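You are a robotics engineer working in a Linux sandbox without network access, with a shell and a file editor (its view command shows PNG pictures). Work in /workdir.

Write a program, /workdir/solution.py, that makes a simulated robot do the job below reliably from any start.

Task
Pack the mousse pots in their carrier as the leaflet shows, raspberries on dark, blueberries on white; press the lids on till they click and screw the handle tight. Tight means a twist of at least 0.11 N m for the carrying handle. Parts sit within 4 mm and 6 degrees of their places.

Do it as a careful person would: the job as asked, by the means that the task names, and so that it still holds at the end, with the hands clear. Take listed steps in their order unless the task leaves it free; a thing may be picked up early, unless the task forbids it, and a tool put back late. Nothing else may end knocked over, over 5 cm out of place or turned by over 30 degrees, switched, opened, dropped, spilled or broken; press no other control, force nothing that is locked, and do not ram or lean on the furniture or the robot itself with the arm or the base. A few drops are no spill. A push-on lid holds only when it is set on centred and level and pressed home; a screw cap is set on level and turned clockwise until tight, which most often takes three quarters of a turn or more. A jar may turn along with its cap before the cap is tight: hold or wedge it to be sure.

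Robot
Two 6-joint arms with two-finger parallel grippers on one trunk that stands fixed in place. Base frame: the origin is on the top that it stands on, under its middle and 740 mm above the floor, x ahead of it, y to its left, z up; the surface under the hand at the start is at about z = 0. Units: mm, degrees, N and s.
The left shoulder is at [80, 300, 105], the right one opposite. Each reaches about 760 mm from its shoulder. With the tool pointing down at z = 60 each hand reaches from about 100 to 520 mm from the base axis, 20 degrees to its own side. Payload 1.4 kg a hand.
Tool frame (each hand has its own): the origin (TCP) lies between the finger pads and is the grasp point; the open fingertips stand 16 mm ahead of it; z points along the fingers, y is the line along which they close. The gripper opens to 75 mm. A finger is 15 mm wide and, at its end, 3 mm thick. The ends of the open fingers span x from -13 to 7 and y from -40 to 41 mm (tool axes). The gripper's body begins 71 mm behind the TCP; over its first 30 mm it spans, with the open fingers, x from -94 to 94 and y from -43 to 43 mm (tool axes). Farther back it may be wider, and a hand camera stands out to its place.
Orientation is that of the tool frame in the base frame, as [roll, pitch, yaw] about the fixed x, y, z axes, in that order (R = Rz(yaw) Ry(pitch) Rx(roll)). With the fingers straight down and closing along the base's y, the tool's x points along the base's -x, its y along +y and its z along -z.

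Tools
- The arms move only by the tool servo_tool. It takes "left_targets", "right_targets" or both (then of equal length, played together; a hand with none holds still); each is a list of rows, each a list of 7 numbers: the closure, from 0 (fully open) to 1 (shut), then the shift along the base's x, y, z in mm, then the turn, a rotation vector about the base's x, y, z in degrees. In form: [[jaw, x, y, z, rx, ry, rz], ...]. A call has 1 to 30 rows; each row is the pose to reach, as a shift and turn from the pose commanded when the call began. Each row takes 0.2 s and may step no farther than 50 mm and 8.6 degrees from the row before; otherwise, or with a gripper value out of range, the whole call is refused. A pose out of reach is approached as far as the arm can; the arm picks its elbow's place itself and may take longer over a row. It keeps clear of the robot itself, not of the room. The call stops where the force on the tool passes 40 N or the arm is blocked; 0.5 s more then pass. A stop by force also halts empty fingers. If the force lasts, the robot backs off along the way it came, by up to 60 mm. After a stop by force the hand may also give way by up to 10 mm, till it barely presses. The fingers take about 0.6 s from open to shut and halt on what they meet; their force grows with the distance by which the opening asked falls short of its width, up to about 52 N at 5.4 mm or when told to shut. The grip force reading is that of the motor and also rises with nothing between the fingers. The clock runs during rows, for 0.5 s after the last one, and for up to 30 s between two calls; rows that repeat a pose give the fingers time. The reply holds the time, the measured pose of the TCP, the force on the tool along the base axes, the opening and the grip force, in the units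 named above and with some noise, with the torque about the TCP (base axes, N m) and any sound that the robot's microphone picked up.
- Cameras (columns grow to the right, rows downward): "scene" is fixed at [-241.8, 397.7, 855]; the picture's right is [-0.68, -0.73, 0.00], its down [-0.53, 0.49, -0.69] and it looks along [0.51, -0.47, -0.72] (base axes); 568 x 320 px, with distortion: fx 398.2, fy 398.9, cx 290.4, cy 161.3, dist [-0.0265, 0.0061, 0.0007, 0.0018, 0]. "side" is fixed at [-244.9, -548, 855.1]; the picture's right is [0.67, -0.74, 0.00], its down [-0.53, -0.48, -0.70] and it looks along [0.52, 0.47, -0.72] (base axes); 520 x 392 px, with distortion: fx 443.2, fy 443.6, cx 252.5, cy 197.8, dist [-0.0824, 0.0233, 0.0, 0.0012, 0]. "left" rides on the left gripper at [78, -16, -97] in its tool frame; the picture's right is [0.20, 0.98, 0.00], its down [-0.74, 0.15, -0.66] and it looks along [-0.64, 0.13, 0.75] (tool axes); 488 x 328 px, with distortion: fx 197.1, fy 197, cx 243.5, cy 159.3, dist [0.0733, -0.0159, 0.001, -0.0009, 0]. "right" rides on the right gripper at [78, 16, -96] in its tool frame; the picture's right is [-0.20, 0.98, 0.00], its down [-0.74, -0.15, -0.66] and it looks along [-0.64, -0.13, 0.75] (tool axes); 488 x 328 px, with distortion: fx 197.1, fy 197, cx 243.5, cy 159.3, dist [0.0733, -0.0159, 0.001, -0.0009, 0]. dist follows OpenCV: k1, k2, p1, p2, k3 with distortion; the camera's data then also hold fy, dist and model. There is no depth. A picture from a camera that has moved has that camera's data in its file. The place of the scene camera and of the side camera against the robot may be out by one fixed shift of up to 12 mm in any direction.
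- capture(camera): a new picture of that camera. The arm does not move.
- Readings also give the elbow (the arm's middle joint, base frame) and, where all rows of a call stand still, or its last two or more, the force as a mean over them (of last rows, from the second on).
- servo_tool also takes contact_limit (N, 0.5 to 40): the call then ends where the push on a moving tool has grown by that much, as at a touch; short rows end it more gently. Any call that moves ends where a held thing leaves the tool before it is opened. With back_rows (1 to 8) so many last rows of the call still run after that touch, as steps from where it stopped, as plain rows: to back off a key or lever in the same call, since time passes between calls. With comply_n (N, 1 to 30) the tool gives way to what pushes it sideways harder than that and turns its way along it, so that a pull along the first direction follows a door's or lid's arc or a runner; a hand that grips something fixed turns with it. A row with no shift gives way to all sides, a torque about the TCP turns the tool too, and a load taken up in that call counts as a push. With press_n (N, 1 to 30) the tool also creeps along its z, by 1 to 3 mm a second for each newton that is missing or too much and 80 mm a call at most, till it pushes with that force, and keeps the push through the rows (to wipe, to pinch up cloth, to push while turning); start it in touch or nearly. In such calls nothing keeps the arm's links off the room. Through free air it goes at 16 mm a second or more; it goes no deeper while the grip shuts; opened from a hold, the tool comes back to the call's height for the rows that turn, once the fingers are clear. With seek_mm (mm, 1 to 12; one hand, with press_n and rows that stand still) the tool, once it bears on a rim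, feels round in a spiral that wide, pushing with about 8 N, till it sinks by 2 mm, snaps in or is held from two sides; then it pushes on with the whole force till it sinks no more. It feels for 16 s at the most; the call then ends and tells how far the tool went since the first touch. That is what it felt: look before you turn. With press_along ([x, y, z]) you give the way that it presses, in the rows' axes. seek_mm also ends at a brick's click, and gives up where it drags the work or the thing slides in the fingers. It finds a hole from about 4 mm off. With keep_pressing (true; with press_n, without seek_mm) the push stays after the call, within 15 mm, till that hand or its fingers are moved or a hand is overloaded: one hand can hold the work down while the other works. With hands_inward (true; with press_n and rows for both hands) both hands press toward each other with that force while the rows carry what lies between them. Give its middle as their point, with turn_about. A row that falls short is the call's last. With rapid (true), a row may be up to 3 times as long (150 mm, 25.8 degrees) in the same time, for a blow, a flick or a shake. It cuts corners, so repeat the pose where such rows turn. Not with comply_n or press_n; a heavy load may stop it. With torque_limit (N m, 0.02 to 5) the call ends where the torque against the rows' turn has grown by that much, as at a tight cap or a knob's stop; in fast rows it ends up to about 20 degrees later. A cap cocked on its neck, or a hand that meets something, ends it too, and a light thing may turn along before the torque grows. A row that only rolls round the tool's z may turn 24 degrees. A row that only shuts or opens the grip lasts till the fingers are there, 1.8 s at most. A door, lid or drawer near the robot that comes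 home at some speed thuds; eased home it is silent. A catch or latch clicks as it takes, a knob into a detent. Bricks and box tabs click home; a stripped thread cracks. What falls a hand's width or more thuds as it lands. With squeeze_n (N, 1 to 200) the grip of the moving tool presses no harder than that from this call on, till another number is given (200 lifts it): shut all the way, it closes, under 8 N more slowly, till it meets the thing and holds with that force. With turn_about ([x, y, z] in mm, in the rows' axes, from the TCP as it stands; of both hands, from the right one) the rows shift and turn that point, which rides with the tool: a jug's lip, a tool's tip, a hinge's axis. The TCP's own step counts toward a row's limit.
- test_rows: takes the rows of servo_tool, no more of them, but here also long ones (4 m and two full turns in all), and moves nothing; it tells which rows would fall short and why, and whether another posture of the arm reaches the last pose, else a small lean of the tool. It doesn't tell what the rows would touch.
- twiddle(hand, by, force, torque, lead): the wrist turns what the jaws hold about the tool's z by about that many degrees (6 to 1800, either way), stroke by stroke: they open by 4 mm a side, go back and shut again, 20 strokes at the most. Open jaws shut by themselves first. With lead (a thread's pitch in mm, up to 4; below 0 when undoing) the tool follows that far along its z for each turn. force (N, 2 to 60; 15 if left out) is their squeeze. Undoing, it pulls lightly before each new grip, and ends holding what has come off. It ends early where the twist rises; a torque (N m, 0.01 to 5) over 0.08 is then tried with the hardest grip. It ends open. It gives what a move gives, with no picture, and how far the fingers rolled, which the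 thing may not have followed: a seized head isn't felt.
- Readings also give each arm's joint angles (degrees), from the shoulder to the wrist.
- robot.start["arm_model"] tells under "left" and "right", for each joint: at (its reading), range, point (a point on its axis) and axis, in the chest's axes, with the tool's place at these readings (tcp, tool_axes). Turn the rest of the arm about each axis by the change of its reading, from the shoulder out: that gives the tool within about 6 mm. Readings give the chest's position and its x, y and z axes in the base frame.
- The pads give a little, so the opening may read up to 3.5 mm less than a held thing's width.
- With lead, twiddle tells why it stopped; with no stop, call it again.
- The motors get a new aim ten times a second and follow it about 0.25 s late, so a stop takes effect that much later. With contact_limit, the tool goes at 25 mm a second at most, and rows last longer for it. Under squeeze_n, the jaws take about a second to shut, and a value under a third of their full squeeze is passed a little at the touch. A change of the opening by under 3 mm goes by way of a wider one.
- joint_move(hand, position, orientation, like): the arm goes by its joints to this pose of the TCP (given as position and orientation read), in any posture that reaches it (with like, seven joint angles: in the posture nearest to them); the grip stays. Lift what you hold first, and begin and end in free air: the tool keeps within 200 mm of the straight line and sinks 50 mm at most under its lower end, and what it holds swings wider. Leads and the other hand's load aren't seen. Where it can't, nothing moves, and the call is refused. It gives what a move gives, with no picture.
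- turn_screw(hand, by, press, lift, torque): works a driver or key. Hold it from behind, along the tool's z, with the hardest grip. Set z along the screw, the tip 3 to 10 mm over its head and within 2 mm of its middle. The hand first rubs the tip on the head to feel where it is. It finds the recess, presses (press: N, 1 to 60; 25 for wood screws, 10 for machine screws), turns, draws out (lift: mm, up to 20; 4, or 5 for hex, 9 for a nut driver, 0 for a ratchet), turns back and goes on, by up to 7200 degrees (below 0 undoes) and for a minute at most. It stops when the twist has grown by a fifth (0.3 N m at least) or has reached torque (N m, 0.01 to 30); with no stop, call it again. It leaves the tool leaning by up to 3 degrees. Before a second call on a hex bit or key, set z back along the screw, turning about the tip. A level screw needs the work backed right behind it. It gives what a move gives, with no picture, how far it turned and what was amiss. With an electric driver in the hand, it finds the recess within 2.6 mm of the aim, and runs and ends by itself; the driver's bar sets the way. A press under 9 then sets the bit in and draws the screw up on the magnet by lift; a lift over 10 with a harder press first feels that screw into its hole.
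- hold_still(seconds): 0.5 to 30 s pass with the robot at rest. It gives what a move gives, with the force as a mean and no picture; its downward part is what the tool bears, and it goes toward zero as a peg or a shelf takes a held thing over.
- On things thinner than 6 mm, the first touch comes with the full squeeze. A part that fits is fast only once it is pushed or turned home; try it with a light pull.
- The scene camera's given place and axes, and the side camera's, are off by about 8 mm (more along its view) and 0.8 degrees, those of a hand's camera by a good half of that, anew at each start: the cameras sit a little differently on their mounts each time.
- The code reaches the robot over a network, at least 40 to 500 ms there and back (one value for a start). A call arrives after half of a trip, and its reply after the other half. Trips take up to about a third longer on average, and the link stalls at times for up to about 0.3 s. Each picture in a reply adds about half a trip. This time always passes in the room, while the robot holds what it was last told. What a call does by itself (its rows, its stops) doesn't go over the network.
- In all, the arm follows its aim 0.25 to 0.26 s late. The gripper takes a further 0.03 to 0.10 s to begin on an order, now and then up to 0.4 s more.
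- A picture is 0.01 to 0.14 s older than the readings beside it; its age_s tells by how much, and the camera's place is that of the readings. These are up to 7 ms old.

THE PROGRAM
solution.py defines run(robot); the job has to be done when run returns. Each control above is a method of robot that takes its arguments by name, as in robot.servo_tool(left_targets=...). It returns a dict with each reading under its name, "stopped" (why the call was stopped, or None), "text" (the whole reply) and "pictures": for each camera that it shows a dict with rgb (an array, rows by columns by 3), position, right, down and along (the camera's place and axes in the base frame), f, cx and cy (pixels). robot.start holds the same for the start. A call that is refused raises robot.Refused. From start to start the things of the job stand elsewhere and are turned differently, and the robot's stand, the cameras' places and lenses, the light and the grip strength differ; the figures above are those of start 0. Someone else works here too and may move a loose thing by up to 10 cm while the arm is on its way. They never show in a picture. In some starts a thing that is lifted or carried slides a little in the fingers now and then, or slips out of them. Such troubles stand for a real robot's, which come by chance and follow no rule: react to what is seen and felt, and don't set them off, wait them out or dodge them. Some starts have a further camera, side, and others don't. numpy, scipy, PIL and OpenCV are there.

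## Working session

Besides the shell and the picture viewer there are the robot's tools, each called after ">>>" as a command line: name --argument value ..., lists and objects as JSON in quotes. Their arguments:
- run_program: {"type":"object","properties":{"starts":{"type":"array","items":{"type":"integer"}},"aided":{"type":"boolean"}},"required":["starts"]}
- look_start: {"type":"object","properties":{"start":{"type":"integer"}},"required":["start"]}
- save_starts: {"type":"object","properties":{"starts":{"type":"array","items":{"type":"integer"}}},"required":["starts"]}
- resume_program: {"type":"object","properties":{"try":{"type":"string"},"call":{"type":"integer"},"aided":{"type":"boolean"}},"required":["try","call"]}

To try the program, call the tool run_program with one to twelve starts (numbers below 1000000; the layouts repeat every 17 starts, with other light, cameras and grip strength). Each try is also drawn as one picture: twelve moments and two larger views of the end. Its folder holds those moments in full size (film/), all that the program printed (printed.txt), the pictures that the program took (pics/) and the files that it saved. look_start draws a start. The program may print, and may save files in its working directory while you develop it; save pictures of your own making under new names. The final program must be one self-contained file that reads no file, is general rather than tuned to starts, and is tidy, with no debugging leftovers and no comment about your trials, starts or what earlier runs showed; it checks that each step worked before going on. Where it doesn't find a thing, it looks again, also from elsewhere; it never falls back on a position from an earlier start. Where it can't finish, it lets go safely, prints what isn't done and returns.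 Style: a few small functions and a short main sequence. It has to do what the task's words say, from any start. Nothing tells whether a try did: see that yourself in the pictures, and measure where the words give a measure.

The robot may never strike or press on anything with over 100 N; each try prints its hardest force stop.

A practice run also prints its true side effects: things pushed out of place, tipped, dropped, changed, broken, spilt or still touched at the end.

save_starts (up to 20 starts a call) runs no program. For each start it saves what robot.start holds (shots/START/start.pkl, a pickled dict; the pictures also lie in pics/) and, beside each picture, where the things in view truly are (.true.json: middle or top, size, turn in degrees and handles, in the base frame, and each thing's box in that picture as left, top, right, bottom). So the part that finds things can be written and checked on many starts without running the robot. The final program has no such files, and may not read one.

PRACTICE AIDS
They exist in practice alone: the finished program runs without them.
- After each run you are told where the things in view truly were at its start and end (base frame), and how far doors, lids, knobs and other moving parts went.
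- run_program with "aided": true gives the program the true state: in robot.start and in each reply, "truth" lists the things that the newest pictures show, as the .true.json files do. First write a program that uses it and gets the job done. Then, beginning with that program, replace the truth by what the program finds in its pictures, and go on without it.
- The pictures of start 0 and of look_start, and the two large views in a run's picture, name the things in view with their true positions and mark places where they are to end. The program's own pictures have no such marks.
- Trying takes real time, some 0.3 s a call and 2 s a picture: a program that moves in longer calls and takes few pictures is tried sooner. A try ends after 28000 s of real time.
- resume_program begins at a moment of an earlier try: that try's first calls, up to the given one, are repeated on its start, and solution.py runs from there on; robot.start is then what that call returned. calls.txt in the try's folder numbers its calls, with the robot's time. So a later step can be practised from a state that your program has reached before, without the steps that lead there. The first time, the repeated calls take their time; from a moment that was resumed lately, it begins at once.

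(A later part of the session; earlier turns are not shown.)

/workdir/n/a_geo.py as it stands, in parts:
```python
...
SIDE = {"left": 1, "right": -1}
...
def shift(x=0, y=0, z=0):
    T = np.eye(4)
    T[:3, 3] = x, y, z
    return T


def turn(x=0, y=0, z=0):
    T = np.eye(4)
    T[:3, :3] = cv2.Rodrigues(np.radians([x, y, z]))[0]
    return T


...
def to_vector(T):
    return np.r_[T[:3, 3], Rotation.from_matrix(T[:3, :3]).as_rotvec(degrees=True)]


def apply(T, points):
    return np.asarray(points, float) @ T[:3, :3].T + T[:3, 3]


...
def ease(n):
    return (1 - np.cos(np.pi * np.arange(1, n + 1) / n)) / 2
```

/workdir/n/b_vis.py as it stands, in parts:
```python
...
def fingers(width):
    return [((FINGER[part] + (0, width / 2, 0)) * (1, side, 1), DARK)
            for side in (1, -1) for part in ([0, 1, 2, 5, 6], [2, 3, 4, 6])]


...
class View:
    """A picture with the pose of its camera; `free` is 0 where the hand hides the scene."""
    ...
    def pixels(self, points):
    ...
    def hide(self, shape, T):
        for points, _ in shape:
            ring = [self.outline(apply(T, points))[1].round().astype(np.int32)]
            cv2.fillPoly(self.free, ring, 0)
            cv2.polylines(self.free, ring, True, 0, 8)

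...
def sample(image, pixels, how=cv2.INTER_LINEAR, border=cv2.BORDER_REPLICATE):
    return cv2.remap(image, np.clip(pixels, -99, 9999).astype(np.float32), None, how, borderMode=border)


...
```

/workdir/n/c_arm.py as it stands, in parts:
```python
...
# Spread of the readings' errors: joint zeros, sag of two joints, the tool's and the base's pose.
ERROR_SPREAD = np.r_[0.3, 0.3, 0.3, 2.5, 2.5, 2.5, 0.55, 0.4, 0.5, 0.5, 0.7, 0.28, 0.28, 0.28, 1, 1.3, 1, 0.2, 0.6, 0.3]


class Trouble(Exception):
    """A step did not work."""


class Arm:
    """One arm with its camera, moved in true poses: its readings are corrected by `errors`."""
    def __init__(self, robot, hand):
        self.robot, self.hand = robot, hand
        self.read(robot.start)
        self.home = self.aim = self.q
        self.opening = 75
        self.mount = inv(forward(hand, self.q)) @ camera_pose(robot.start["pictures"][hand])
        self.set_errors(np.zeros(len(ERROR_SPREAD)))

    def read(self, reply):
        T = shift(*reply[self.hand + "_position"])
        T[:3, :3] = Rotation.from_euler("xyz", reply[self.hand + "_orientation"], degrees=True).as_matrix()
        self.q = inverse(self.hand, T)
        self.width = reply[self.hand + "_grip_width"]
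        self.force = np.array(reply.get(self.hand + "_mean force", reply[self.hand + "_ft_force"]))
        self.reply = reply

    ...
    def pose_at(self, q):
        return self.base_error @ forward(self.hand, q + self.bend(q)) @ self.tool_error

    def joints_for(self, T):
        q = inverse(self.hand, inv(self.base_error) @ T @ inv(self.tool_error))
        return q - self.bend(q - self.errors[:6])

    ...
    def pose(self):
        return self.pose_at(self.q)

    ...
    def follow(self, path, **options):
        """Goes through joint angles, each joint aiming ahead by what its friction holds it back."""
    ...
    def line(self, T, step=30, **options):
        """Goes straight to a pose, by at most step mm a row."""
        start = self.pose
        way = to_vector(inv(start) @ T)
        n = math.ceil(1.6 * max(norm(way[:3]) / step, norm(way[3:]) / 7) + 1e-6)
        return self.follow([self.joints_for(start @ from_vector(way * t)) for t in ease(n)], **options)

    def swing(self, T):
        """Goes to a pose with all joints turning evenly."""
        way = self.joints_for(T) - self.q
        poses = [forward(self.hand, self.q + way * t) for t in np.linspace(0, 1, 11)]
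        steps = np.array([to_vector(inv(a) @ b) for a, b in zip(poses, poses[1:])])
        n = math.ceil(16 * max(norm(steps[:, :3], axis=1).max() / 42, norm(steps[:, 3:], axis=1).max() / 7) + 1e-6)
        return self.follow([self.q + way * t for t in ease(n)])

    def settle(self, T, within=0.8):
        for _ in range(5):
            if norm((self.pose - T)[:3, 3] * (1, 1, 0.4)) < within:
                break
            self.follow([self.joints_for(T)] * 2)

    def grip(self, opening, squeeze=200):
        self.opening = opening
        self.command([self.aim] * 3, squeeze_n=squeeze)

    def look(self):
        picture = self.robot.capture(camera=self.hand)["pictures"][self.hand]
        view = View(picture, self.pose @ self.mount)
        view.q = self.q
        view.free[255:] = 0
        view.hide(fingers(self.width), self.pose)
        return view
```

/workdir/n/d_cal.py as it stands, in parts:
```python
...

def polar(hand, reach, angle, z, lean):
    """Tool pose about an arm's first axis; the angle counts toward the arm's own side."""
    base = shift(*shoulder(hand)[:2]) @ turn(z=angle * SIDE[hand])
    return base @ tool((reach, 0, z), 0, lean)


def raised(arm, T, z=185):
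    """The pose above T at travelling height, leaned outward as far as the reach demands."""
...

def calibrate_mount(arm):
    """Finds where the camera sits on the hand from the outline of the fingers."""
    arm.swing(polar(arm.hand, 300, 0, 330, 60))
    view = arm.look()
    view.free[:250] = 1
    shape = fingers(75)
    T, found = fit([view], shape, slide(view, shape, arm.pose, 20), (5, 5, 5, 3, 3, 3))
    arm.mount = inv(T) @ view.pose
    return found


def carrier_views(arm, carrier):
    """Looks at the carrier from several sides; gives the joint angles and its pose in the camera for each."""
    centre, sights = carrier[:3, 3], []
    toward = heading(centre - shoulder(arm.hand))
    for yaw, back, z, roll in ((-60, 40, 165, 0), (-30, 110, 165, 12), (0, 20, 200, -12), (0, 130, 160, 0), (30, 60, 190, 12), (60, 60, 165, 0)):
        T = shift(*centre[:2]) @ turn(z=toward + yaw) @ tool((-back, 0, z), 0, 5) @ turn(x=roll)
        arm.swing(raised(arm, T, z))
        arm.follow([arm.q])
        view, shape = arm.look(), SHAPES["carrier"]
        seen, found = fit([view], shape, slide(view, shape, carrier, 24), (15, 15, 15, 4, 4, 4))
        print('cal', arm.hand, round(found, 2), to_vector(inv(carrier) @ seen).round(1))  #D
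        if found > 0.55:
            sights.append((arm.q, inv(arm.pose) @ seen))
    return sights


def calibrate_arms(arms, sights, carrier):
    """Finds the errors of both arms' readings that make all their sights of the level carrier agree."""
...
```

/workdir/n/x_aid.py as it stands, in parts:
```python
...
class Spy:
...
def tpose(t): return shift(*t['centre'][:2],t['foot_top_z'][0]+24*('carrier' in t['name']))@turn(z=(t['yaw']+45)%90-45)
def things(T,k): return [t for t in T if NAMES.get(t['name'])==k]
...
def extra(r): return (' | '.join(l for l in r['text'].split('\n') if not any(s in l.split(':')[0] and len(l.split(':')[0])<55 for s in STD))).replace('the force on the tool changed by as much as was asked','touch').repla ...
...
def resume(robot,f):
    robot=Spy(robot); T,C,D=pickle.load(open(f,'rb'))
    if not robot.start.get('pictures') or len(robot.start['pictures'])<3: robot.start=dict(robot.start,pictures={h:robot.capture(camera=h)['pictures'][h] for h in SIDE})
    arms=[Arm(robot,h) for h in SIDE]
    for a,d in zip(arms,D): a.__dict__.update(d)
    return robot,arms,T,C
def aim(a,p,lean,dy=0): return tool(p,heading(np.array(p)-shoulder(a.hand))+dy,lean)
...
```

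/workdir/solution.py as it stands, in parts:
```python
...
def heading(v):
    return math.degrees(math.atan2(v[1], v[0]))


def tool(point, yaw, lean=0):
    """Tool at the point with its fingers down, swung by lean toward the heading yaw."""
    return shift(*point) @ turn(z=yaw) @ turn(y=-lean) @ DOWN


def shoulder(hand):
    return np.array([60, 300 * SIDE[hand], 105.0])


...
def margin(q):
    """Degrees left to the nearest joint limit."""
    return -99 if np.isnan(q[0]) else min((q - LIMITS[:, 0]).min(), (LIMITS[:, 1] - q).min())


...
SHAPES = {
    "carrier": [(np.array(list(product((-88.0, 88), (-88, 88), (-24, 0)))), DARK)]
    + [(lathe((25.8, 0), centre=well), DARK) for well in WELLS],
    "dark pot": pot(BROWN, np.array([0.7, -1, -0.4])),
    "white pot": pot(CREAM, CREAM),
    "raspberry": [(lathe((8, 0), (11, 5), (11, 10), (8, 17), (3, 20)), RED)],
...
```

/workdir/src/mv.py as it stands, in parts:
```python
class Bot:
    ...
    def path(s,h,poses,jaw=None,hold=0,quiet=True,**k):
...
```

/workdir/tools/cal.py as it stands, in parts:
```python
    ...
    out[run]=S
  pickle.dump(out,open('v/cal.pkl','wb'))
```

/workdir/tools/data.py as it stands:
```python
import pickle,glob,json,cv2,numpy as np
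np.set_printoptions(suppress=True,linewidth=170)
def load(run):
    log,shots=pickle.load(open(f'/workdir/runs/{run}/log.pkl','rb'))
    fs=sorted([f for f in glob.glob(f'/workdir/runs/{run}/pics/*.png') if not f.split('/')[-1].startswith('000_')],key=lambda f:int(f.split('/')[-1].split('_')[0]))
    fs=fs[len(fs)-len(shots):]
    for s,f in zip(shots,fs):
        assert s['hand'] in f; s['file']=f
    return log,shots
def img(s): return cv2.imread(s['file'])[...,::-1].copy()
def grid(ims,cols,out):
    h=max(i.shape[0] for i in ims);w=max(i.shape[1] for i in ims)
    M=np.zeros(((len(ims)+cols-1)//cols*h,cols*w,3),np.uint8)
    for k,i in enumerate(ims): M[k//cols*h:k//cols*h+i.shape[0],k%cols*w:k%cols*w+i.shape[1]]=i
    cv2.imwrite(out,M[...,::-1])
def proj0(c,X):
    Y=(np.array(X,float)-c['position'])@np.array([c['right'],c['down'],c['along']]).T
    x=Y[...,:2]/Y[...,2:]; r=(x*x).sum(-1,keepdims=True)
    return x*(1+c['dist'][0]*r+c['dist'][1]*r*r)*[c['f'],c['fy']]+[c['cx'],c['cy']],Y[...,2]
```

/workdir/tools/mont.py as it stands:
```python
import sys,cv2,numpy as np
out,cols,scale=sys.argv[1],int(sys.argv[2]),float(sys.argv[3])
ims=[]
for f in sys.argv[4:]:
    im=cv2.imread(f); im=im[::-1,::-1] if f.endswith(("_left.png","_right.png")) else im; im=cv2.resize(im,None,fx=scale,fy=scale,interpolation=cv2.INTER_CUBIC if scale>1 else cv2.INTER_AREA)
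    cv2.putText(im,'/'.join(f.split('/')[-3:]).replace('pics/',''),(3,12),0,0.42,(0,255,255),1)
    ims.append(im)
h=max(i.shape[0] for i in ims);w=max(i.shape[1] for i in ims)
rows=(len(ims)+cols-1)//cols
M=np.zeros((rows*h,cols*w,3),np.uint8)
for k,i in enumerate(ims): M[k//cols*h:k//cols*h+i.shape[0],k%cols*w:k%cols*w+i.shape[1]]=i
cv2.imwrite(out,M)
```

```bash
cd /workdir && cat $(ls -d runs/* | tail -1)/printed.txt | cut -c1-300 | head -n -12
```

```text
lean 18
#11 t241.7 shut [-0.4  0.1 -0.1  0.1  0.1  0. ] lag [-0.  -0.5  0.3 -0.3  0.2  0.1] F [ 0.6  0.1 -0.2] M [-0.02, 0.01, 0.0] w 34.6 g 28.3 
   truth handle [0. 0.] [15.0, 129.0] tilt 0 yaw 178.0 {}
-65 60
#18 t253.7 settled [ 0.2  0.4 15.8  0.1  0.2 -0. ] lag [-0.1 -0.7  0.3  0.  -0.5  0.2] F [ 0.6 -0.6 -1.1] M [0.0, 0.0, 0.01] w 34.6 g 28.4 
   truth handle [1. 0.] [56.0, 170.0] tilt 1 yaw -76.0 {}
#20 t256.2 down [-0.8  1.   2.7  0.2  0.  -0.1] lag [0. 0. 0. 0. 0. 0.] F [2.4 1.6 1.6] M [-0.11, 0.41, 0.02] w 34.6 g 28.6 stopped in row 9 (right hand): touch
   truth handle [0. 0.] [43.0, 157.0] tilt 0 yaw -76.0 {}
DOWN 21
#22 t259.6 turn [ 0.4  0.9  1.9 -0.1 -1.2  0.6] lag [-0.3  0.   0.3  0.1  0.4  0.7] F [1.6 0.1 0.6] M [0.08, 0.11, 0.05] w 34.6 g 28.0 
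   truth handle [0. 0.] [43.0, 157.0] tilt 0 yaw -135.0 {}
#24 t263.9 turn [ 0.5 -0.4  1.5 -0.7 -0.4 -0.2] lag [-0.1  0.2  0.7 -0.8  0.5 -0.1] F [-1.1 -1.7  0.2] M [0.0, 0.01, 0.02] w 34.6 g 28.0 
   truth handle [0. 0.] [43.0, 157.0] tilt 0 yaw 164.0 {}
   truth handle [0. 0.] [43.0, 157.0] tilt 0 yaw 164.0 {}
#30 t276.6 turn [ 1.   1.3  1.2  0.4 -0.8  0.4] lag [ 0.  -0.2  0.7 -0.1 -0.1  0.6] F [1.2 0.6 0.4] M [-0.1, -0.05, 0.04] w 34.5 g 28.0 
   truth handle [0. 0.] [42.0, 156.0] tilt 0 yaw 104.0 {}
#32 t280.1 turn [ 1.6 -1.3  0.9  0.  -0.4 -0.1] lag [ 0.4  0.7  0.2 -0.1 -0.   0.4] F [ 1.  -1.7  0.4] M [0.02, -0.04, -0.02] w 34.5 g 27.7 
   truth handle [0. 0.] [42.0, 156.0] tilt 0 yaw 44.0 {}
   truth handle [0. 0.] [42.0, 156.0] tilt 0 yaw 44.0 {}
#39 t291.8 turn [-0.7  1.4  0.8  0.4 -0.3 55.4] lag [0. 0. 0. 0. 0. 0.] F [ 0.9 -0.3  0.8] M [-0.05, 0.35, -0.02] w 34.6 g 27.4 stopped in row 4 (right hand): the torque grew by the amount asked; the commanded pose is now the measured one
   truth handle [0. 0.] [42.0, 156.0] tilt 0 yaw 39.0 {}
   truth handle [0. 0.] [42.0, 156.0] tilt 0 yaw 39.0 {}
#45 t305.1 turn [ 0.2  0.5 -0.7  0.4 -0.2  1.3] lag [ 0.2 -0.3  0.9 -0.6 -0.8  1.6] F [0.9 0.  1.7] M [-0.08, -0.14, 0.03] w 34.5 g 28.7 
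   truth handle [0. 0.] [42.0, 156.0] tilt 0 yaw -21.0 {}
#47 t308.6 turn [ 0.9 -0.8 -1.2  0.4 -0.5  0.1] lag [ 0.3  1.1 -0.4  0.5 -0.2  0.6] F [-1.2  0.5  1.8] M [-0.22, -0.03, 0.0] w 34.5 g 28.6 
   truth handle [0. 0.] [42.0, 156.0] tilt 0 yaw -82.0 {}
   truth handle [0. 0.] [42.0, 156.0] tilt 0 yaw -82.0 {}
#54 t323.1 turn [-0.1  0.2 -0.5  0.5 -0.6  0.3] lag [ 0.1  0.1  0.3 -0.1 -0.3  0.6] F [-0.4  0.2 -0.4] M [-0.01, 0.01, 0.06] w 34.6 g 28.5 
   truth handle [0. 0.] [41.0, 156.0] tilt 0 yaw -142.0 {}
#56 t326.6 turn [ 0.3 -0.7 -0.9 -0.1 -0.2 -0.1] lag [ 0.2  0.5  0.4 -0.5 -0.1  0.3] F [-1.1 -2.6 -0.7] M [0.38, -0.2, 0.04] w 34.6 g 28.4 
   truth handle [0. 0.] [41.0, 155.0] tilt 0 yaw 158.0 {}
   truth handle [0. 0.] [41.0, 155.0] tilt 0 yaw 158.0 {}
#64 t341.5 turn [ 0.2  0.2 -0.8  0.5 -0.6  0.1] lag [ 0.2  0.   0.4 -0.1 -0.3  0.4] F [0.  1.1 0.7] M [-0.14, -0.02, 0.03] w 34.6 g 28.2 
   truth handle [0. 0.] [41.0, 155.0] tilt 0 yaw 98.0 {}
#66 t344.9 turn [-0.3 -0.4 -1.3  0.1 -0.4  0.6] lag [ 0.1  1.  -0.3  0.2 -0.1  0.9] F [0.6 0.1 2. ] M [-0.43, 0.2, 0.07] w 34.6 g 27.8 
   truth handle [0. 0.] [41.0, 155.0] tilt 0 yaw 39.0 {}
   truth handle [0. 0.] [41.0, 155.0] tilt 0 yaw 39.0 {}
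#77 t362.5 turn [ 0.1  0.4 -0.   0.5 -0.7  0.2] lag [ 0.1  0.1  0.4 -0.  -0.2  0.5] F [ 0.  -0.4  1.6] M [-0.09, -0.01, 0.03] w 34.5 g 28.0 
   truth handle [0. 0.] [41.0, 155.0] tilt 0 yaw -21.0 {}
#79 t365.9 turn [ 0.6 -1.3 -0.5 -0.1 -0.6  0.5] lag [ 0.2  1.  -0.3  0.2  0.1  0.9] F [-1.1 -0.4  0.3] M [-0.06, 0.05, 0.04] w 34.5 g 28.2 
```

```bash
cd /workdir && tail -2 runs/012_start12/calls.txt
cat > n/e3.py <<'E'
def run(robot):
    robot,arms,T,C=resume(robot,'/workdir/runs/006_start12/state.pkl'); L,R=arms
    a=R; w=C[:3,3]; l=18; a.opening=60
    G=lambda z,y: aim(a,w+(0,0,105+z),l,y)
    def rep(y):
        a.robot.capture(camera=a.hand); h=things(robot.truth,'handle')[0]; c=things(robot.truth,'carrier')[0]
        print(robot.n,y,'err',to_vector(a.pose@inv(G(0,y)))[3:].round(1),'M',a.reply['right_torque'],'lag',(a.aim-a.q)[3:].round(1),'h',h['yaw'],h['foot_top_z'][0],'c',c['yaw'],c['centre'][:2],extra(a.reply))
        return abs(c['yaw']+90)>6
    for k in range(5):
        a.settle(G(0,60)); a.grip(0,30)
        for y0 in range(60,-60,-15):
            a.follow([a.joints_for(G(-3,y0-15*s)) for s in ease(5)])
            if rep(y0-15): a.grip(60); return
        a.grip(60)
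        a.follow([a.joints_for(G(0,-60+120*s)) for s in ease(26)])
    a.grip(60)
E
./mk e3
```

```text
265 410.1 s capture
266 411.5 s servo_tool
```

>>> resume_program --try "012_start12" --call 266 --aided true

```text
start 12: the program ran to its end; ended at 449 s after 37 calls; force stops 0; side effects: none; picture: runs/013_start12/film.png
truly, at the start (base frame, mm): pot carrier middle [333.0, -60.0, 33.0], turned -90.0 degrees; dark mousse pot middle [274.0, 294.0, 44.0], turned -45.0 degrees; raspberry middle [161.0, 110.0, 10.0], turned 22.0 degrees; white mousse pot middle [494.0, 14.0, 44.0], turned -54.0 degrees; blueberry middle [202.0, 328.0, 9.0], turned -114.0 degrees; white mousse pot middle [199.0, -16.0, 44.0], turned 159.0 degrees; blueberry middle [455.0, 287.0, 24.0], turned -21.0 degrees; dark mousse pot middle [379.0, 244.0, 44.0], turned 112.0 degrees; raspberry middle [180.0, 206.0, 10.0], turned 27.0 degrees; dome lid middle [316.0, -229.0, 31.0], turned 116.0 degrees; dome lid middle [455.0, -402.0, 31.0], turned 110.0 degrees; dome lid middle [234.0, -204.0, 31.0], turned 95.0 degrees; dome lid middle [250.0, -361.0, 31.0], turned -176.0 degrees; carrying handle middle [508.0, -334.0, 72.0], turned 178.0 degrees; maple board middle [353.0, -60.0, 8.0], turned -90.0 degrees; mousse pot leaflet middle [648.0, -53.0, 133.0], turned -91.0 degrees
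truly, at the end (base frame, mm): pot carrier middle [332.0, -59.0, 33.0], turned -97.0 degrees; dark mousse pot middle [387.0, -17.0, 52.0], turned -94.0 degrees; raspberry middle [387.0, -16.0, 83.0], turned 29.0 degrees; white mousse pot middle [376.0, -113.0, 52.0], turned -79.0 degrees; blueberry middle [202.0, 328.0, 9.0], turned -114.0 degrees; white mousse pot middle [290.0, -3.0, 52.0], turned 165.0 degrees; blueberry middle [455.0, 287.0, 24.0], turned -22.0 degrees; dark mousse pot middle [277.0, -101.0, 52.0], turned 54.0 degrees; raspberry middle [180.0, 206.0, 10.0], turned 27.0 degrees; dome lid middle [316.0, -229.0, 31.0], turned 116.0 degrees; dome lid middle [455.0, -402.0, 31.0], turned 110.0 degrees; dome lid middle [234.0, -204.0, 31.0], turned 95.0 degrees; dome lid middle [250.0, -361.0, 31.0], turned -176.0 degrees; carrying handle middle [332.0, -59.0, 96.0], turned -83.0 degrees; maple board middle [353.0, -60.0, 8.0], turned -90.0 degrees; mousse pot leaflet middle [648.0, -53.0, 133.0], turned -91.0 degrees
5 45 err [0.2 0.1 0. ] M [-0.15, -0.04, 0.05] lag [-0.6 -0.5  0.4] h 24.0 40.0 c -90.0 [333.0, -60.0] 
7 30 err [ 0.6 -0.3  0.3] M [0.03, 0.15, 0.05] lag [ 0.2 -0.6  0.6] h 9.0 39.0 c -90.0 [333.0, -60.0] 
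9 15 err [ 0.5 -0.2 -0. ] M [-0.07, 0.04, 0.01] lag [ 0.  -0.5  0.3] h -6.0 39.0 c -90.0 [333.0, -60.0] 
11 0 err [ 0.4 -0.2  0.2] M [-0.13, 0.04, 0.01] lag [-0.  -0.5  0.5] h -21.0 39.0 c -90.0 [333.0, -60.0] 
13 -15 err [ 0.3 -0.3  0.1] M [0.03, -0.06, 0.02] lag [ 0.6 -0.3  0.4] h -36.0 39.0 c -90.0 [333.0, -60.0] 
15 -30 err [ 0.3 -0.1  0.2] M [-0.17, -0.11, 0.02] lag [ 0.4 -0.5  0.6] h -51.0 39.0 c -90.0 [333.0, -60.0] 
17 -45 err [ 0.3 -0.2  0.5] M [-0.2, 0.1, 0.18] lag [ 0.6 -0.5  0.9] h -65.0 39.0 c -90.0 [333.0, -60.0] 
19 -60 err [-0.2 -0.   2.2] M [0.08, -0.06, 0.58] lag [ 0.6 -0.5  2.6] h -76.0 39.0 c -90.0 [333.0, -60.0] 
26 45 err [ 0.2 -0.7  3.3] M [-0.09, 0.18, 0.54] lag [-1.  -0.7  3.7] h -77.0 39.0 c -91.0 [333.0, -60.0] 
28 30 err [ 1.  -0.6 -0. ] M [0.01, 0.03, 0.46] lag [ 0.3 -0.6  0.1] h -81.0 39.0 c -94.0 [333.0, -59.0] 
30 15 err [ 0.3 -0.2 -0.7] M [-0.01, -0.03, 0.38] lag [-0.4 -0.2 -0.3] h -81.0 39.0 c -95.0 [333.0, -59.0] 
32 0 err [ 0.3 -1.   0.2] M [0.0, 0.05, 0.48] lag [0.1 0.1 0.4] h -82.0 39.0 c -96.0 [332.0, -59.0] 
34 -15 err [ 0.5 -1.2  0.6] M [0.02, 0.0, 0.57] lag [ 1.1 -0.   0.8] h -82.0 39.0 c -96.0 [332.0, -59.0] 
36 -30 err [0.1 0.1 0.1] M [0.01, -0.04, 0.6] lag [-0.5 -0.5  0.3] h -83.0 39.0 c -97.0 [332.0, -59.0]
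```

```bash
cd /workdir
rm -f v/*.png; cat > tools/old.py <<'E'
import sys; sys.path[:0]=['tools']
from data import *
import glob as _g
for _f in sorted(_g.glob('n/[a-w]_*.py')): exec(open(_f).read())
exec(open('n/x_aid.py').read())
def oview(s):
    v=View(dict(s['cam'],rgb=img(s)),s['T']); v.free[255:]=0; v.hide(fingers(s['read'][s['hand']+'_grip_width']),s['T']@inv(s['M'])); return v
E
cat > tools/g1.py <<'E'
from old import *
D=pickle.load(open('v/cal.pkl','rb')); ims=[]
for run,S in D.items():
    t=S[0]['truth'][0]; C=shift(*t['centre'][:2],39)@turn(z=t['yaw'])
    L=[s for s in S if isinstance(s['tag'],tuple) and 'carrier' in s['tag'][0]]
    g=np.mgrid[-95:95:.7,-95:95:.7]; X=apply(C,np.dstack([g[1],-g[0],0*g[0]])); A=[]
    for s in L[:8]:
        v=oview(s); u=v.pixels(X); a=sample(v.rgb,u); a[sample(v.free,u,0,0)==0]=np.nan; A.append(a)
    a=np.nan_to_num(np.nanmedian(A,0)); ims.append(np.clip(a*600,0,255).astype('u1')); print(run,t['yaw'])
grid(ims,6,'v/a.png')
ims=[]
for run,S in D.items():
    for s in S:
        if isinstance(s['tag'],tuple) and 'berry' in s['tag'][0]:
            t=[t for t in s['truth'] if tuple(t['centre'])==s['tag'][1]]
            if not t: continue
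            t=t[0]; v=oview(s); u=v.pixels(np.array(t['centre'],float)); e=s['T'][:3,3]-t['centre']; k=180/(30*197/norm(e))
            im=cv2.warpAffine(((img(s)/255.)**.6*255).astype('u1'),np.array([[-k,0,90+u[0]*k],[0,-k,90+u[1]*k]]),(180,180),flags=cv2.INTER_CUBIC)
            cv2.putText(im,f"T{t['tilt']} el{np.degrees(np.arcsin(e[2]/norm(e))):.0f} d{norm(e):.0f}",(2,12),0,.45,(255,255,0)); ims.append((t['name'],t['tilt'],im))
grid([i[2] for i in sorted(ims,key=lambda i:i[:2])],8,'v/b.png')
E
python3 tools/g1.py 2>&1 | grep -v Warn
```

```text
004_start6 -90.0
004_start11 153.0
005_start2 171.0
005_start9 -180.0
005_start5 -99.0
005_start8 -87.0
```

View /workdir/v/a.png

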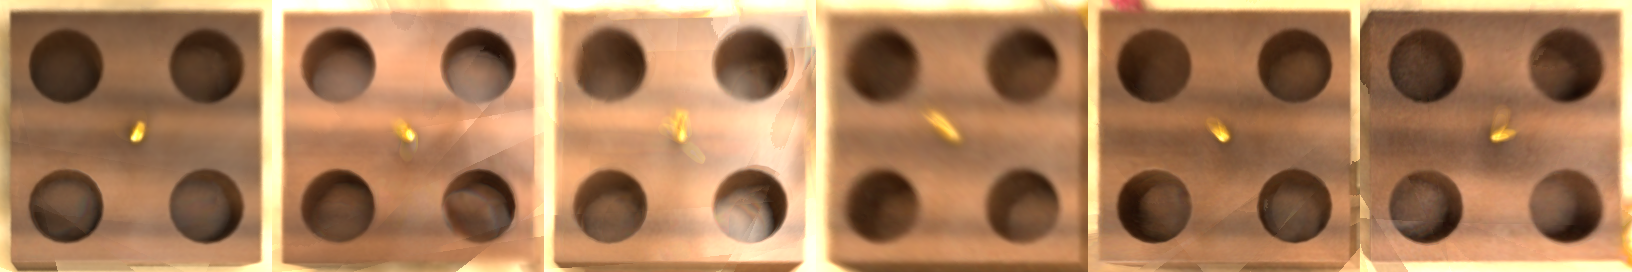

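View /workdir/v/b.png

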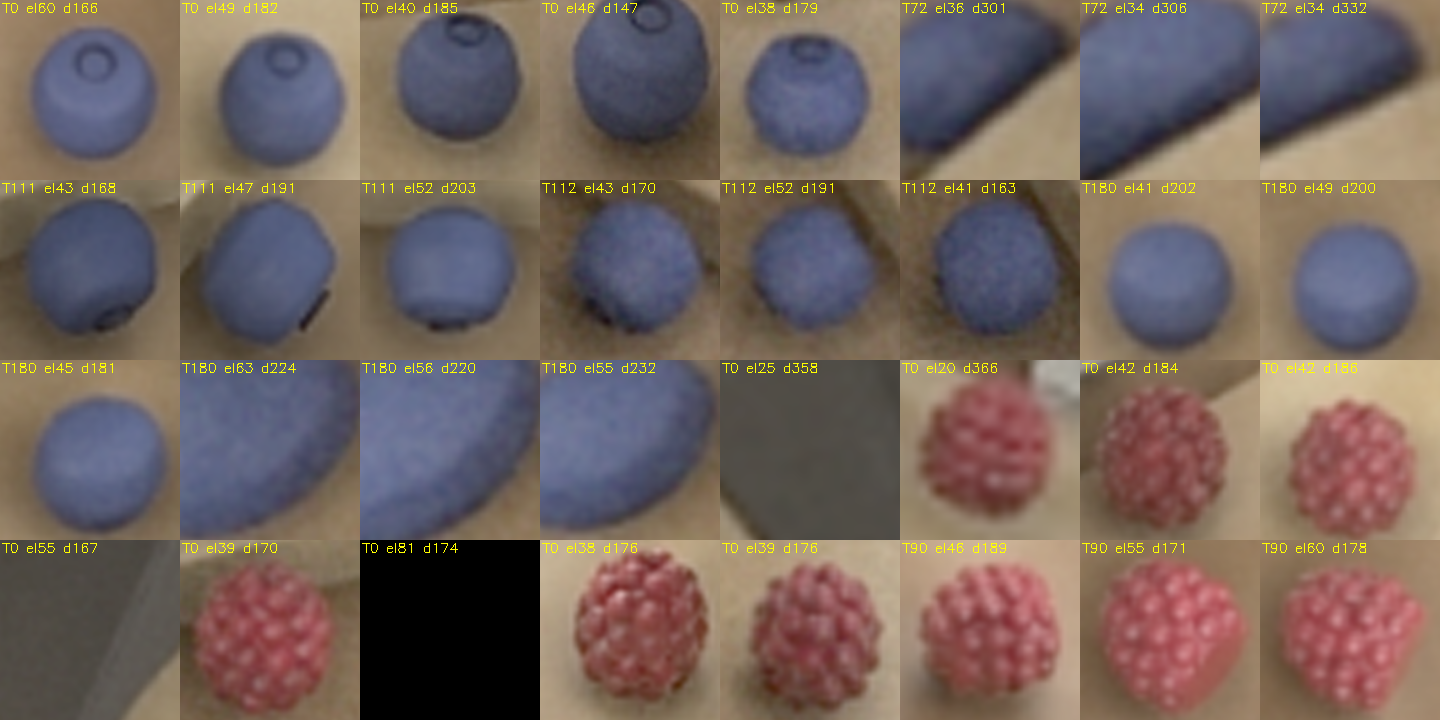

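```bash
cd /workdir && rm -f v/*.png; cat > tools/g2.py <<'E'
from old import *
import glob,json
C=[]
for run in('002_start11','003_start12','004_start11','004_start6','005_start8'):
    n=int(run.split('start')[1]); T=[t for f in glob.glob(f'shots/{n}/pics/*.true.json') for t in json.load(open(f))['things'] if 'leaflet' in t['name']][0]
    p=np.array([T['centre'][0]-70,T['centre'][1]-135,45.])
    for f in glob.glob(f'runs/{run}/pics/*t.png'):
        try: c=json.load(open(f[:-4]+'.json'))
        except: continue
        c.setdefault('fy',c.get('f')); u,z=proj0(c,p)
        if z>50 and 60<u[0]<430 and 40<u[1]<200: C.append((norm(p-c['position']),f))
print(' '.join(f for _,f in sorted(C)[:2]))
E
F=$(python3 tools/g2.py); echo $F; python3 tools/mont.py v/a.png 2 1.6 $F
```

```text
runs/003_start12/pics/009_right.png runs/004_start6/pics/156_right.png
```

View /workdir/v/a.png

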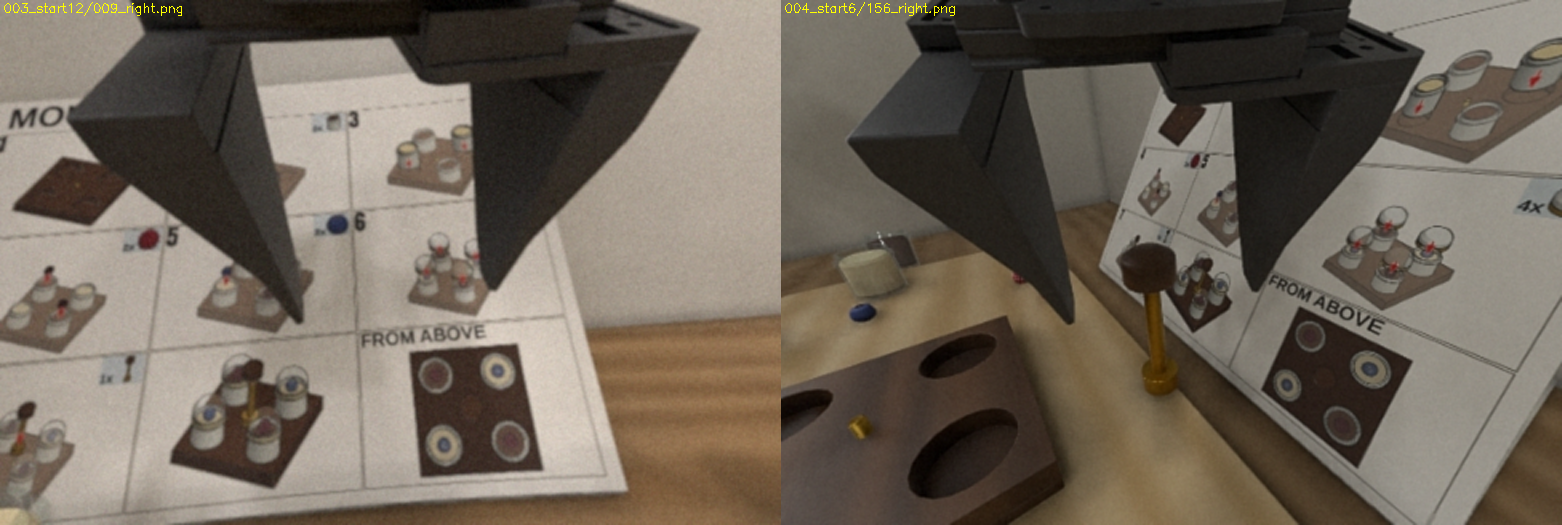

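```bash
cd /workdir && rm -f v/*.png; python3 -c "
import cv2
im=cv2.imread('runs/005_start9/film.png'); print(im.shape); cv2.imwrite('v/a.png',im[int(im.shape[0]*.6):])"
```

```text
(1000, 1280, 3)
```

View /workdir/v/a.png

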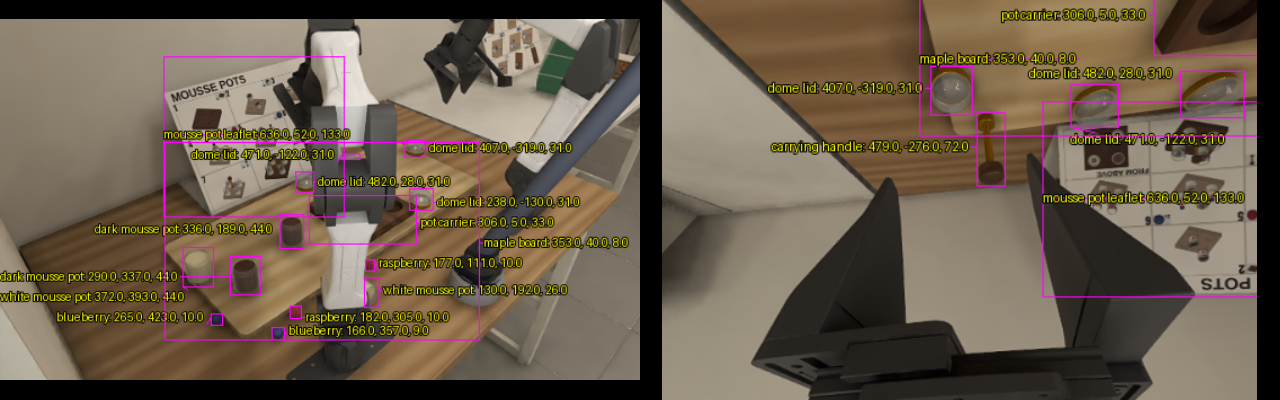

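```bash
cd /workdir
rm -f v/*.png; cat > tools/g3.py <<'E'
from old import *
D=pickle.load(open('v/cal.pkl','rb')); ims=[]
g=np.mgrid[620:60:-3,760:-560:-3].astype(float)
for run in('004_start6','004_start11','005_start8','005_start5'):
    S=D[run]; V=[]
    for h in SIDE:
        Vh=[oview(s) for s in [s for s in S if s['hand']==h and s['tag']=='survey']+[s for s in S if s['hand']==h and 'carrier' in s['tag'][0]][:5]]
        for v in Vh:
            L=np.log(cv2.GaussianBlur(v.rgb,(0,0),1.2)+.02); v.c=np.dstack([L[...,0]-L[...,1],L[...,1]-L[...,2],L[...,1]])
        P=np.vstack([v.c[:120].reshape(-1,3) for v in Vh]); P=P[P[:,1]>np.percentile(P[:,1],30)]; P=P[P[:,0]<np.percentile(P[:,0],60)]; m=np.median(P,0); print(run,h,m)
        for v in Vh: v.c-=m
        V+=Vh
    for z in(22,42):
        X=np.dstack([g[0],g[1],0*g[0]+z]); A=[]
        for v in V:
            u=v.pixels(X); a=sample(v.c,u); e=v.pose[:3,3]-X
            a[(sample(v.free,u,0,0)==0)|(e[...,2]<.5*norm(e,axis=-1))]=np.nan; A.append(a)
        a=np.nanmedian(A,0); im=np.dstack([128+a[...,0]*300,128+a[...,2]*80,128-a[...,1]*600]); ims.append(np.clip(np.nan_to_num(im),0,255).astype('u1'))
grid([cv2.resize(i,None,fx=1.6,fy=1.6) for i in ims],2,'v/a.png')
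E
python3 tools/g3.py 2>&1 | grep -v -i "Warn\|nanmed"
```

```text
004_start6 left [ 0.17  0.34 -0.81]
004_start6 right [ 0.16  0.31 -0.84]
004_start11 left [ 0.22  0.34 -0.73]
004_start11 right [ 0.21  0.34 -0.69]
005_start8 left [ 0.2   0.33 -0.84]
005_start8 right [ 0.18  0.34 -0.59]
005_start5 left [ 0.2   0.37 -0.69]
005_start5 right [ 0.17  0.32 -0.81]
```

View /workdir/v/a.png

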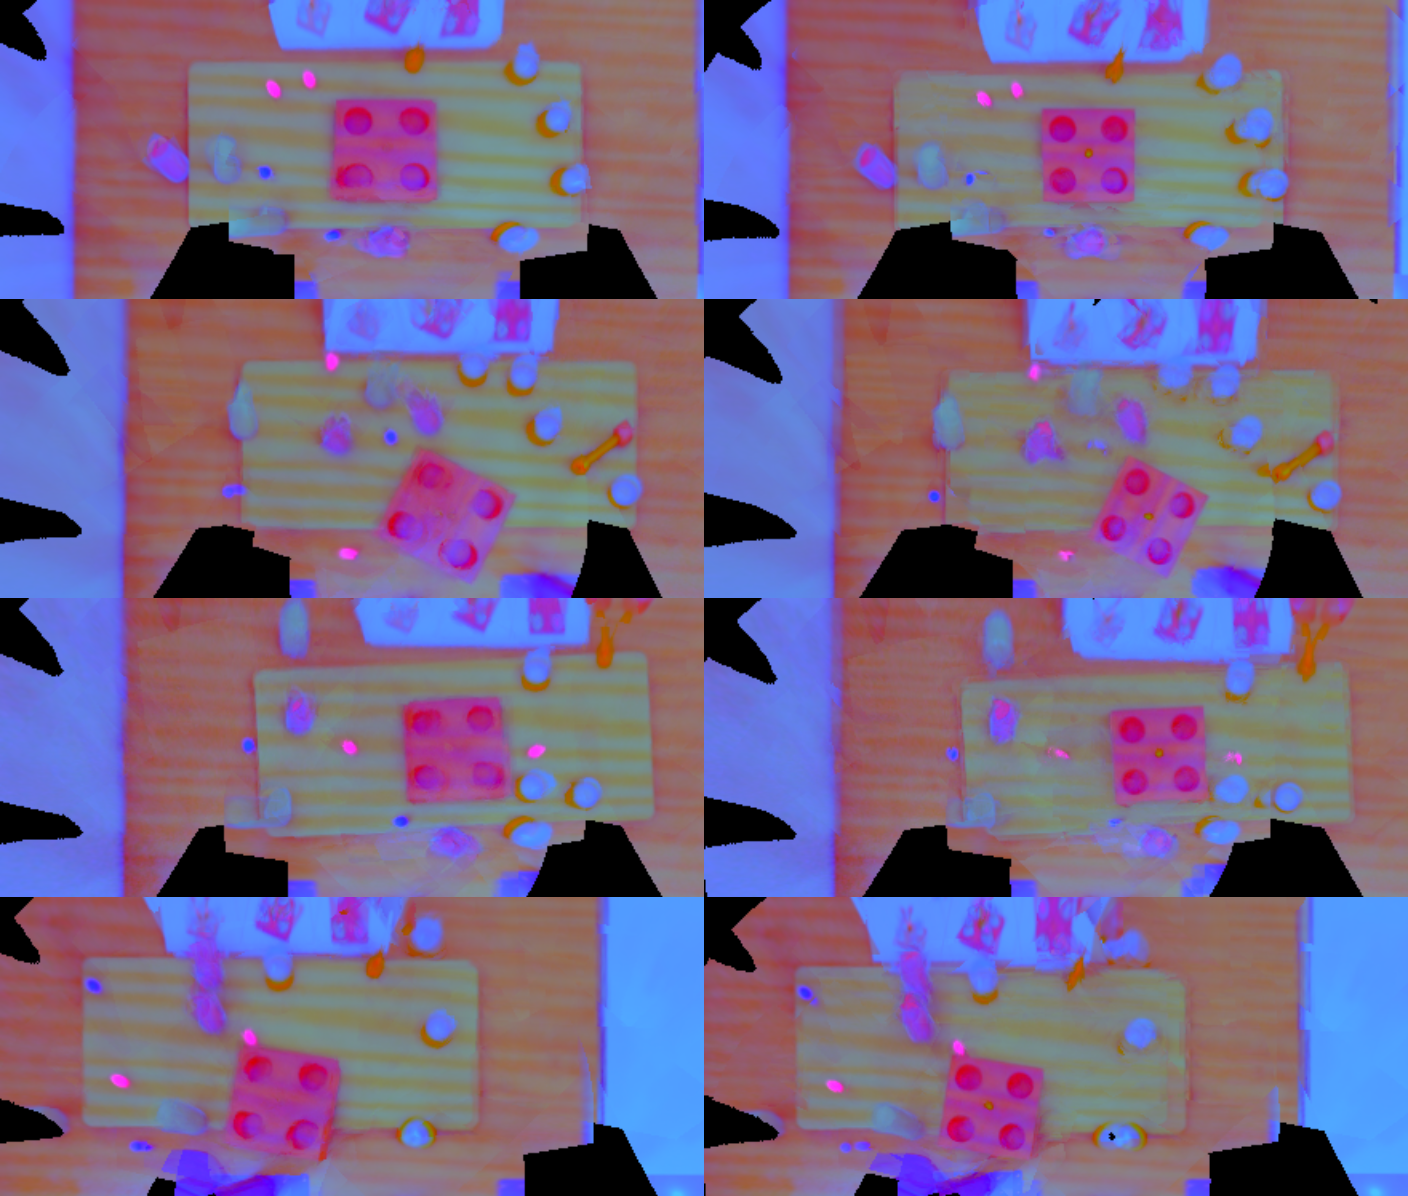

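```bash
cd /workdir && python3 - <<'E'
s=open('n/c_arm.py').read()
s=s.replace("""        self.opening = 75
""","""        self.opening, self.lowest = 75, FINGERTIP
""")
s=s.replace("""class Trouble""","""class Trouble""").replace("ERROR_SPREAD = np.r_","ERROR_SPREAD = np.r_").replace("\n\n\nclass Trouble","""
FINGERTIP = (0, 0, 16)
PARKED = np.array([0, -20, 50, 30, 0, 0.0])
CLEAR_HEIGHT = 150  # nothing that stands loose on the table is as high


class Trouble""")
s=s.replace("""    def settle(self""","""    def raised(self, T):
        \"\"\"The pose above T that is clear of everything, leaned outward as far as the reach demands.\"\"\"
        low = apply(T, self.lowest)
        up = shift(z=max(0, CLEAR_HEIGHT - low[2], CLEAR_HEIGHT + 25 - T[2, 3]))
        out = shift(*low) @ turn(z=heading(low - shoulder(self.hand)))
        for lean in range(0, 75, 2):
            high = up @ out @ turn(y=-lean) @ inv(out) @ T
            if margin(self.joints_for(high)) > 2:
                return high
        raise Trouble(f"the {self.hand} arm can't rise here")

    def travel(self, T):
        for stop in (self.raised(self.pose), self.raised(T), T):
            if abs(self.joints_for(stop) - self.q).max() > 2:
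                self.swing(stop)
        if norm((self.pose - T)[:3, 3]) > 20:
            raise Trouble(f"the {self.hand} arm was held up on its way")

    def park(self):
        if abs(self.q - PARKED).max() > 10:
            self.travel(self.pose_at(PARKED))

    def settle(self""")
s=s.replace("""        picture = self.robot.capture""","""        self.read(self.robot.hold_still(seconds=0.5))
        picture = self.robot.capture""").replace("view.q = self.q","view.arm, view.q = self, self.q")
open('n/c_arm.py','w').write(s)
s=open('n/d_cal.py').read()
i=s.index('def polar'); j=s.index('def calibrate_mount')
s=s[:i]+s[j:]
s=s.replace("polar(arm.hand, 300, 0, 330, 60)","tool(shoulder(arm.hand) + (300, 0, 225), 0, 60)")
s=s.replace("""        T = shift(*centre[:2]) @ turn(z=toward + yaw) @ tool((-back, 0, z), 0, 5) @ turn(x=roll)
        arm.swing(raised(arm, T, z))
        arm.follow([arm.q])
        view, shape = arm.look(), SHAPES["carrier"]
""","""        view = look_from(arm, apply(shift(*centre[:2]) @ turn(z=toward + yaw), (-back, 0, z)), toward + yaw, roll)
        shape = SHAPES["carrier"]
""").replace("(-60, 40, 165, 0), (-30, 110, 165, 12), (0, 20, 200, -12), (0, 130, 160, 0), (30, 60, 190, 12), (60, 60, 165, 0)","(-60, 40, 0, 0), (-30, 110, 0, 12), (0, 20, 210, -12), (0, 130, 0, 0), (30, 60, 200, 12), (60, 60, 0, 0)")
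s=s.replace("def calibrate_mount","""def look_from(arm, point, yaw, roll=0):
    \"\"\"A picture from high over a point, or from as near to it as the arm comes with ease.\"\"\"
    away = (point - shoulder(arm.hand)) * (1, 1, 0)
    point = point + away * (np.clip(norm(away), 180, 470) / norm(away) - 1)
    arm.travel(arm.raised(tool(point, yaw) @ turn(x=roll)))
    return arm.look()


def survey(arm):
    side = SIDE[arm.hand]
    stops = (300, 240, 85), (330, 280, 10), (280, 280, -85), (240, 90, -130), (270, 90, 20)
    return [look_from(arm, np.array([x, y * side, 0]), yaw * side) for x, y, yaw in stops]


def calibrate_mount""")
open('n/d_cal.py','w').write(s)
E
cat >> n/x_aid.py <<'E'
VIEWS=[]
_look=Arm.look
def look(self):
    v=_look(self); v.truth=self.robot.truth; v.width=self.width; v.n=self.robot.n; VIEWS.append(v); return v
Arm.look=look
def dump(robot,arms,**k):
    pickle.dump(dict(k,truth=robot.start.get('truth'),arms=[{k:v for k,v in a.__dict__.items() if k not in('robot','reply')} for a in arms],
      views=[dict(hand=v.arm.hand,q=v.q,width=v.width,n=v.n,truth=v.truth,tag=getattr(v,'tag',''),lens={k:x for k,x in v.picture.items() if k!='rgb'}) for v in VIEWS]),open('data.pkl','wb'))
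E
cat > n/e6.py <<'E'
def run(robot):
    robot=Spy(robot); T=robot.truth; arms=[Arm(robot,h) for h in SIDE]; C=tpose(things(T,'carrier')[0]); S={}
    for a in arms: a.line(a.raised(a.pose),15); calibrate_mount(a)
    arms[0].park()
    for a in arms[::-1]: survey(a); S[a]=carrier_views(a,C); a.park()
    C2=calibrate_arms(arms,S,C); dump(robot,arms,carrier=C2)
E
cat > mk <<'E'
#!/bin/sh
cat n/[a-w]_*.py n/x_aid.py n/$1.py | grep -v "print('cal'" | sed "s/print('calib', x.round(1), /print('calib', [len(s) for s in sights.values()], /" > solution.py
E
./mk e6; cat > tools/fake.py <<'E'
exec(open('solution.py').read())
class Fake:
    Refused=ValueError
    def __init__(s,n=12):
        s.start=pickle.load(open(f'shots/{n}/start.pkl','rb')); s.r=dict(s.start,stopped=None,text=''); s.t=0; s.low=[]
    def servo_tool(s,**k):
        for h in SIDE:
            if h+'_targets' in k:
                rows=np.array(k[h+'_targets']); p=np.array(s.r[h+'_position']); R=Rotation.from_euler('xyz',s.r[h+'_orientation'],degrees=True)
                Rs=Rotation.from_rotvec(np.vstack([[0,0,0],rows[:,4:]]),degrees=True)
                assert norm(np.diff(np.vstack([[0,0,0],rows[:,1:4]]),axis=0),axis=1).max()<50 and np.degrees((Rs[1:]*Rs[:-1].inv()).magnitude()).max()<8.6
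                s.low.append(round(min(0,rows[-1,3])-rows[:,3].min()))
                s.r[h+'_position']=p+rows[-1,1:4]; s.r[h+'_orientation']=(Rs[-1]*R).as_euler('xyz',degrees=True); s.t+=len(rows)*.2+.5
        return dict(s.r)
    def hold_still(s,**k): return dict(s.r)
    def capture(s,camera): return s.start
if __name__=='__main__':
  for c in((333,-60),(235,-225),(229,226),(409,-57),(214,-72)):
    r=Spy(Fake())
    for h in SIDE:
        a=Arm(r,h); a.line(a.raised(a.pose),15); calibrate_mount(a); a.park(); survey(a); carrier_views(a,shift(*c,39)); a.park()
    print(r.r.t,r.r.low)
E
python3 tools/fake.py
```

```text
120.0 [-7, -3, -7, 0, 0, 0, 0, 0, 1, 0, -2, 0, 0, -2, 1, 0, 0, -2, 0, -3, -6, -8, -3, -7, 0, 0, 0, 0, 0, 1, 0, -2, 0, -1, -1, 0, 0, 0, -1, 0, -2, -10]
120.8 [-7, -3, -7, 0, 0, 0, 0, 0, 1, 0, -2, 0, 0, -5, 0, 0, -5, -2, 0, 2, 0, -3, -8, -8, -3, -7, 0, 0, 0, 0, 0, 1, 0, -2, 0, 0, -2, 0, -2, 0, -2, -6]
118.99999999999999 [-7, -3, -7, 0, 0, 0, 0, 0, 1, 0, -2, 0, 0, -2, 0, -2, 0, -2, -4, -8, -3, -7, 0, 0, 0, 0, 0, 1, 0, -2, 0, -5, 1, -5, -1, 0, 2, 0, -2, -11]
117.69999999999999 [-7, -3, -7, 0, 0, 0, 0, 0, 1, 0, -2, 0, -2, 1, 0, 1, 0, -3, -3, -8, -3, -7, 0, 0, 0, 0, 0, 1, 0, -2, 0, -2, 0, 0, 0, 0, -4, -2, -7]
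119.49999999999997 [-7, -3, -7, 0, 0, 0, 0, 0, 1, 0, -2, 0, 0, -1, 0, 0, 0, 0, -2, -11, -8, -3, -7, 0, 0, 0, 0, 0, 1, 0, -2, 0, 0, -1, 0, -1, 0, -1, -14]
```

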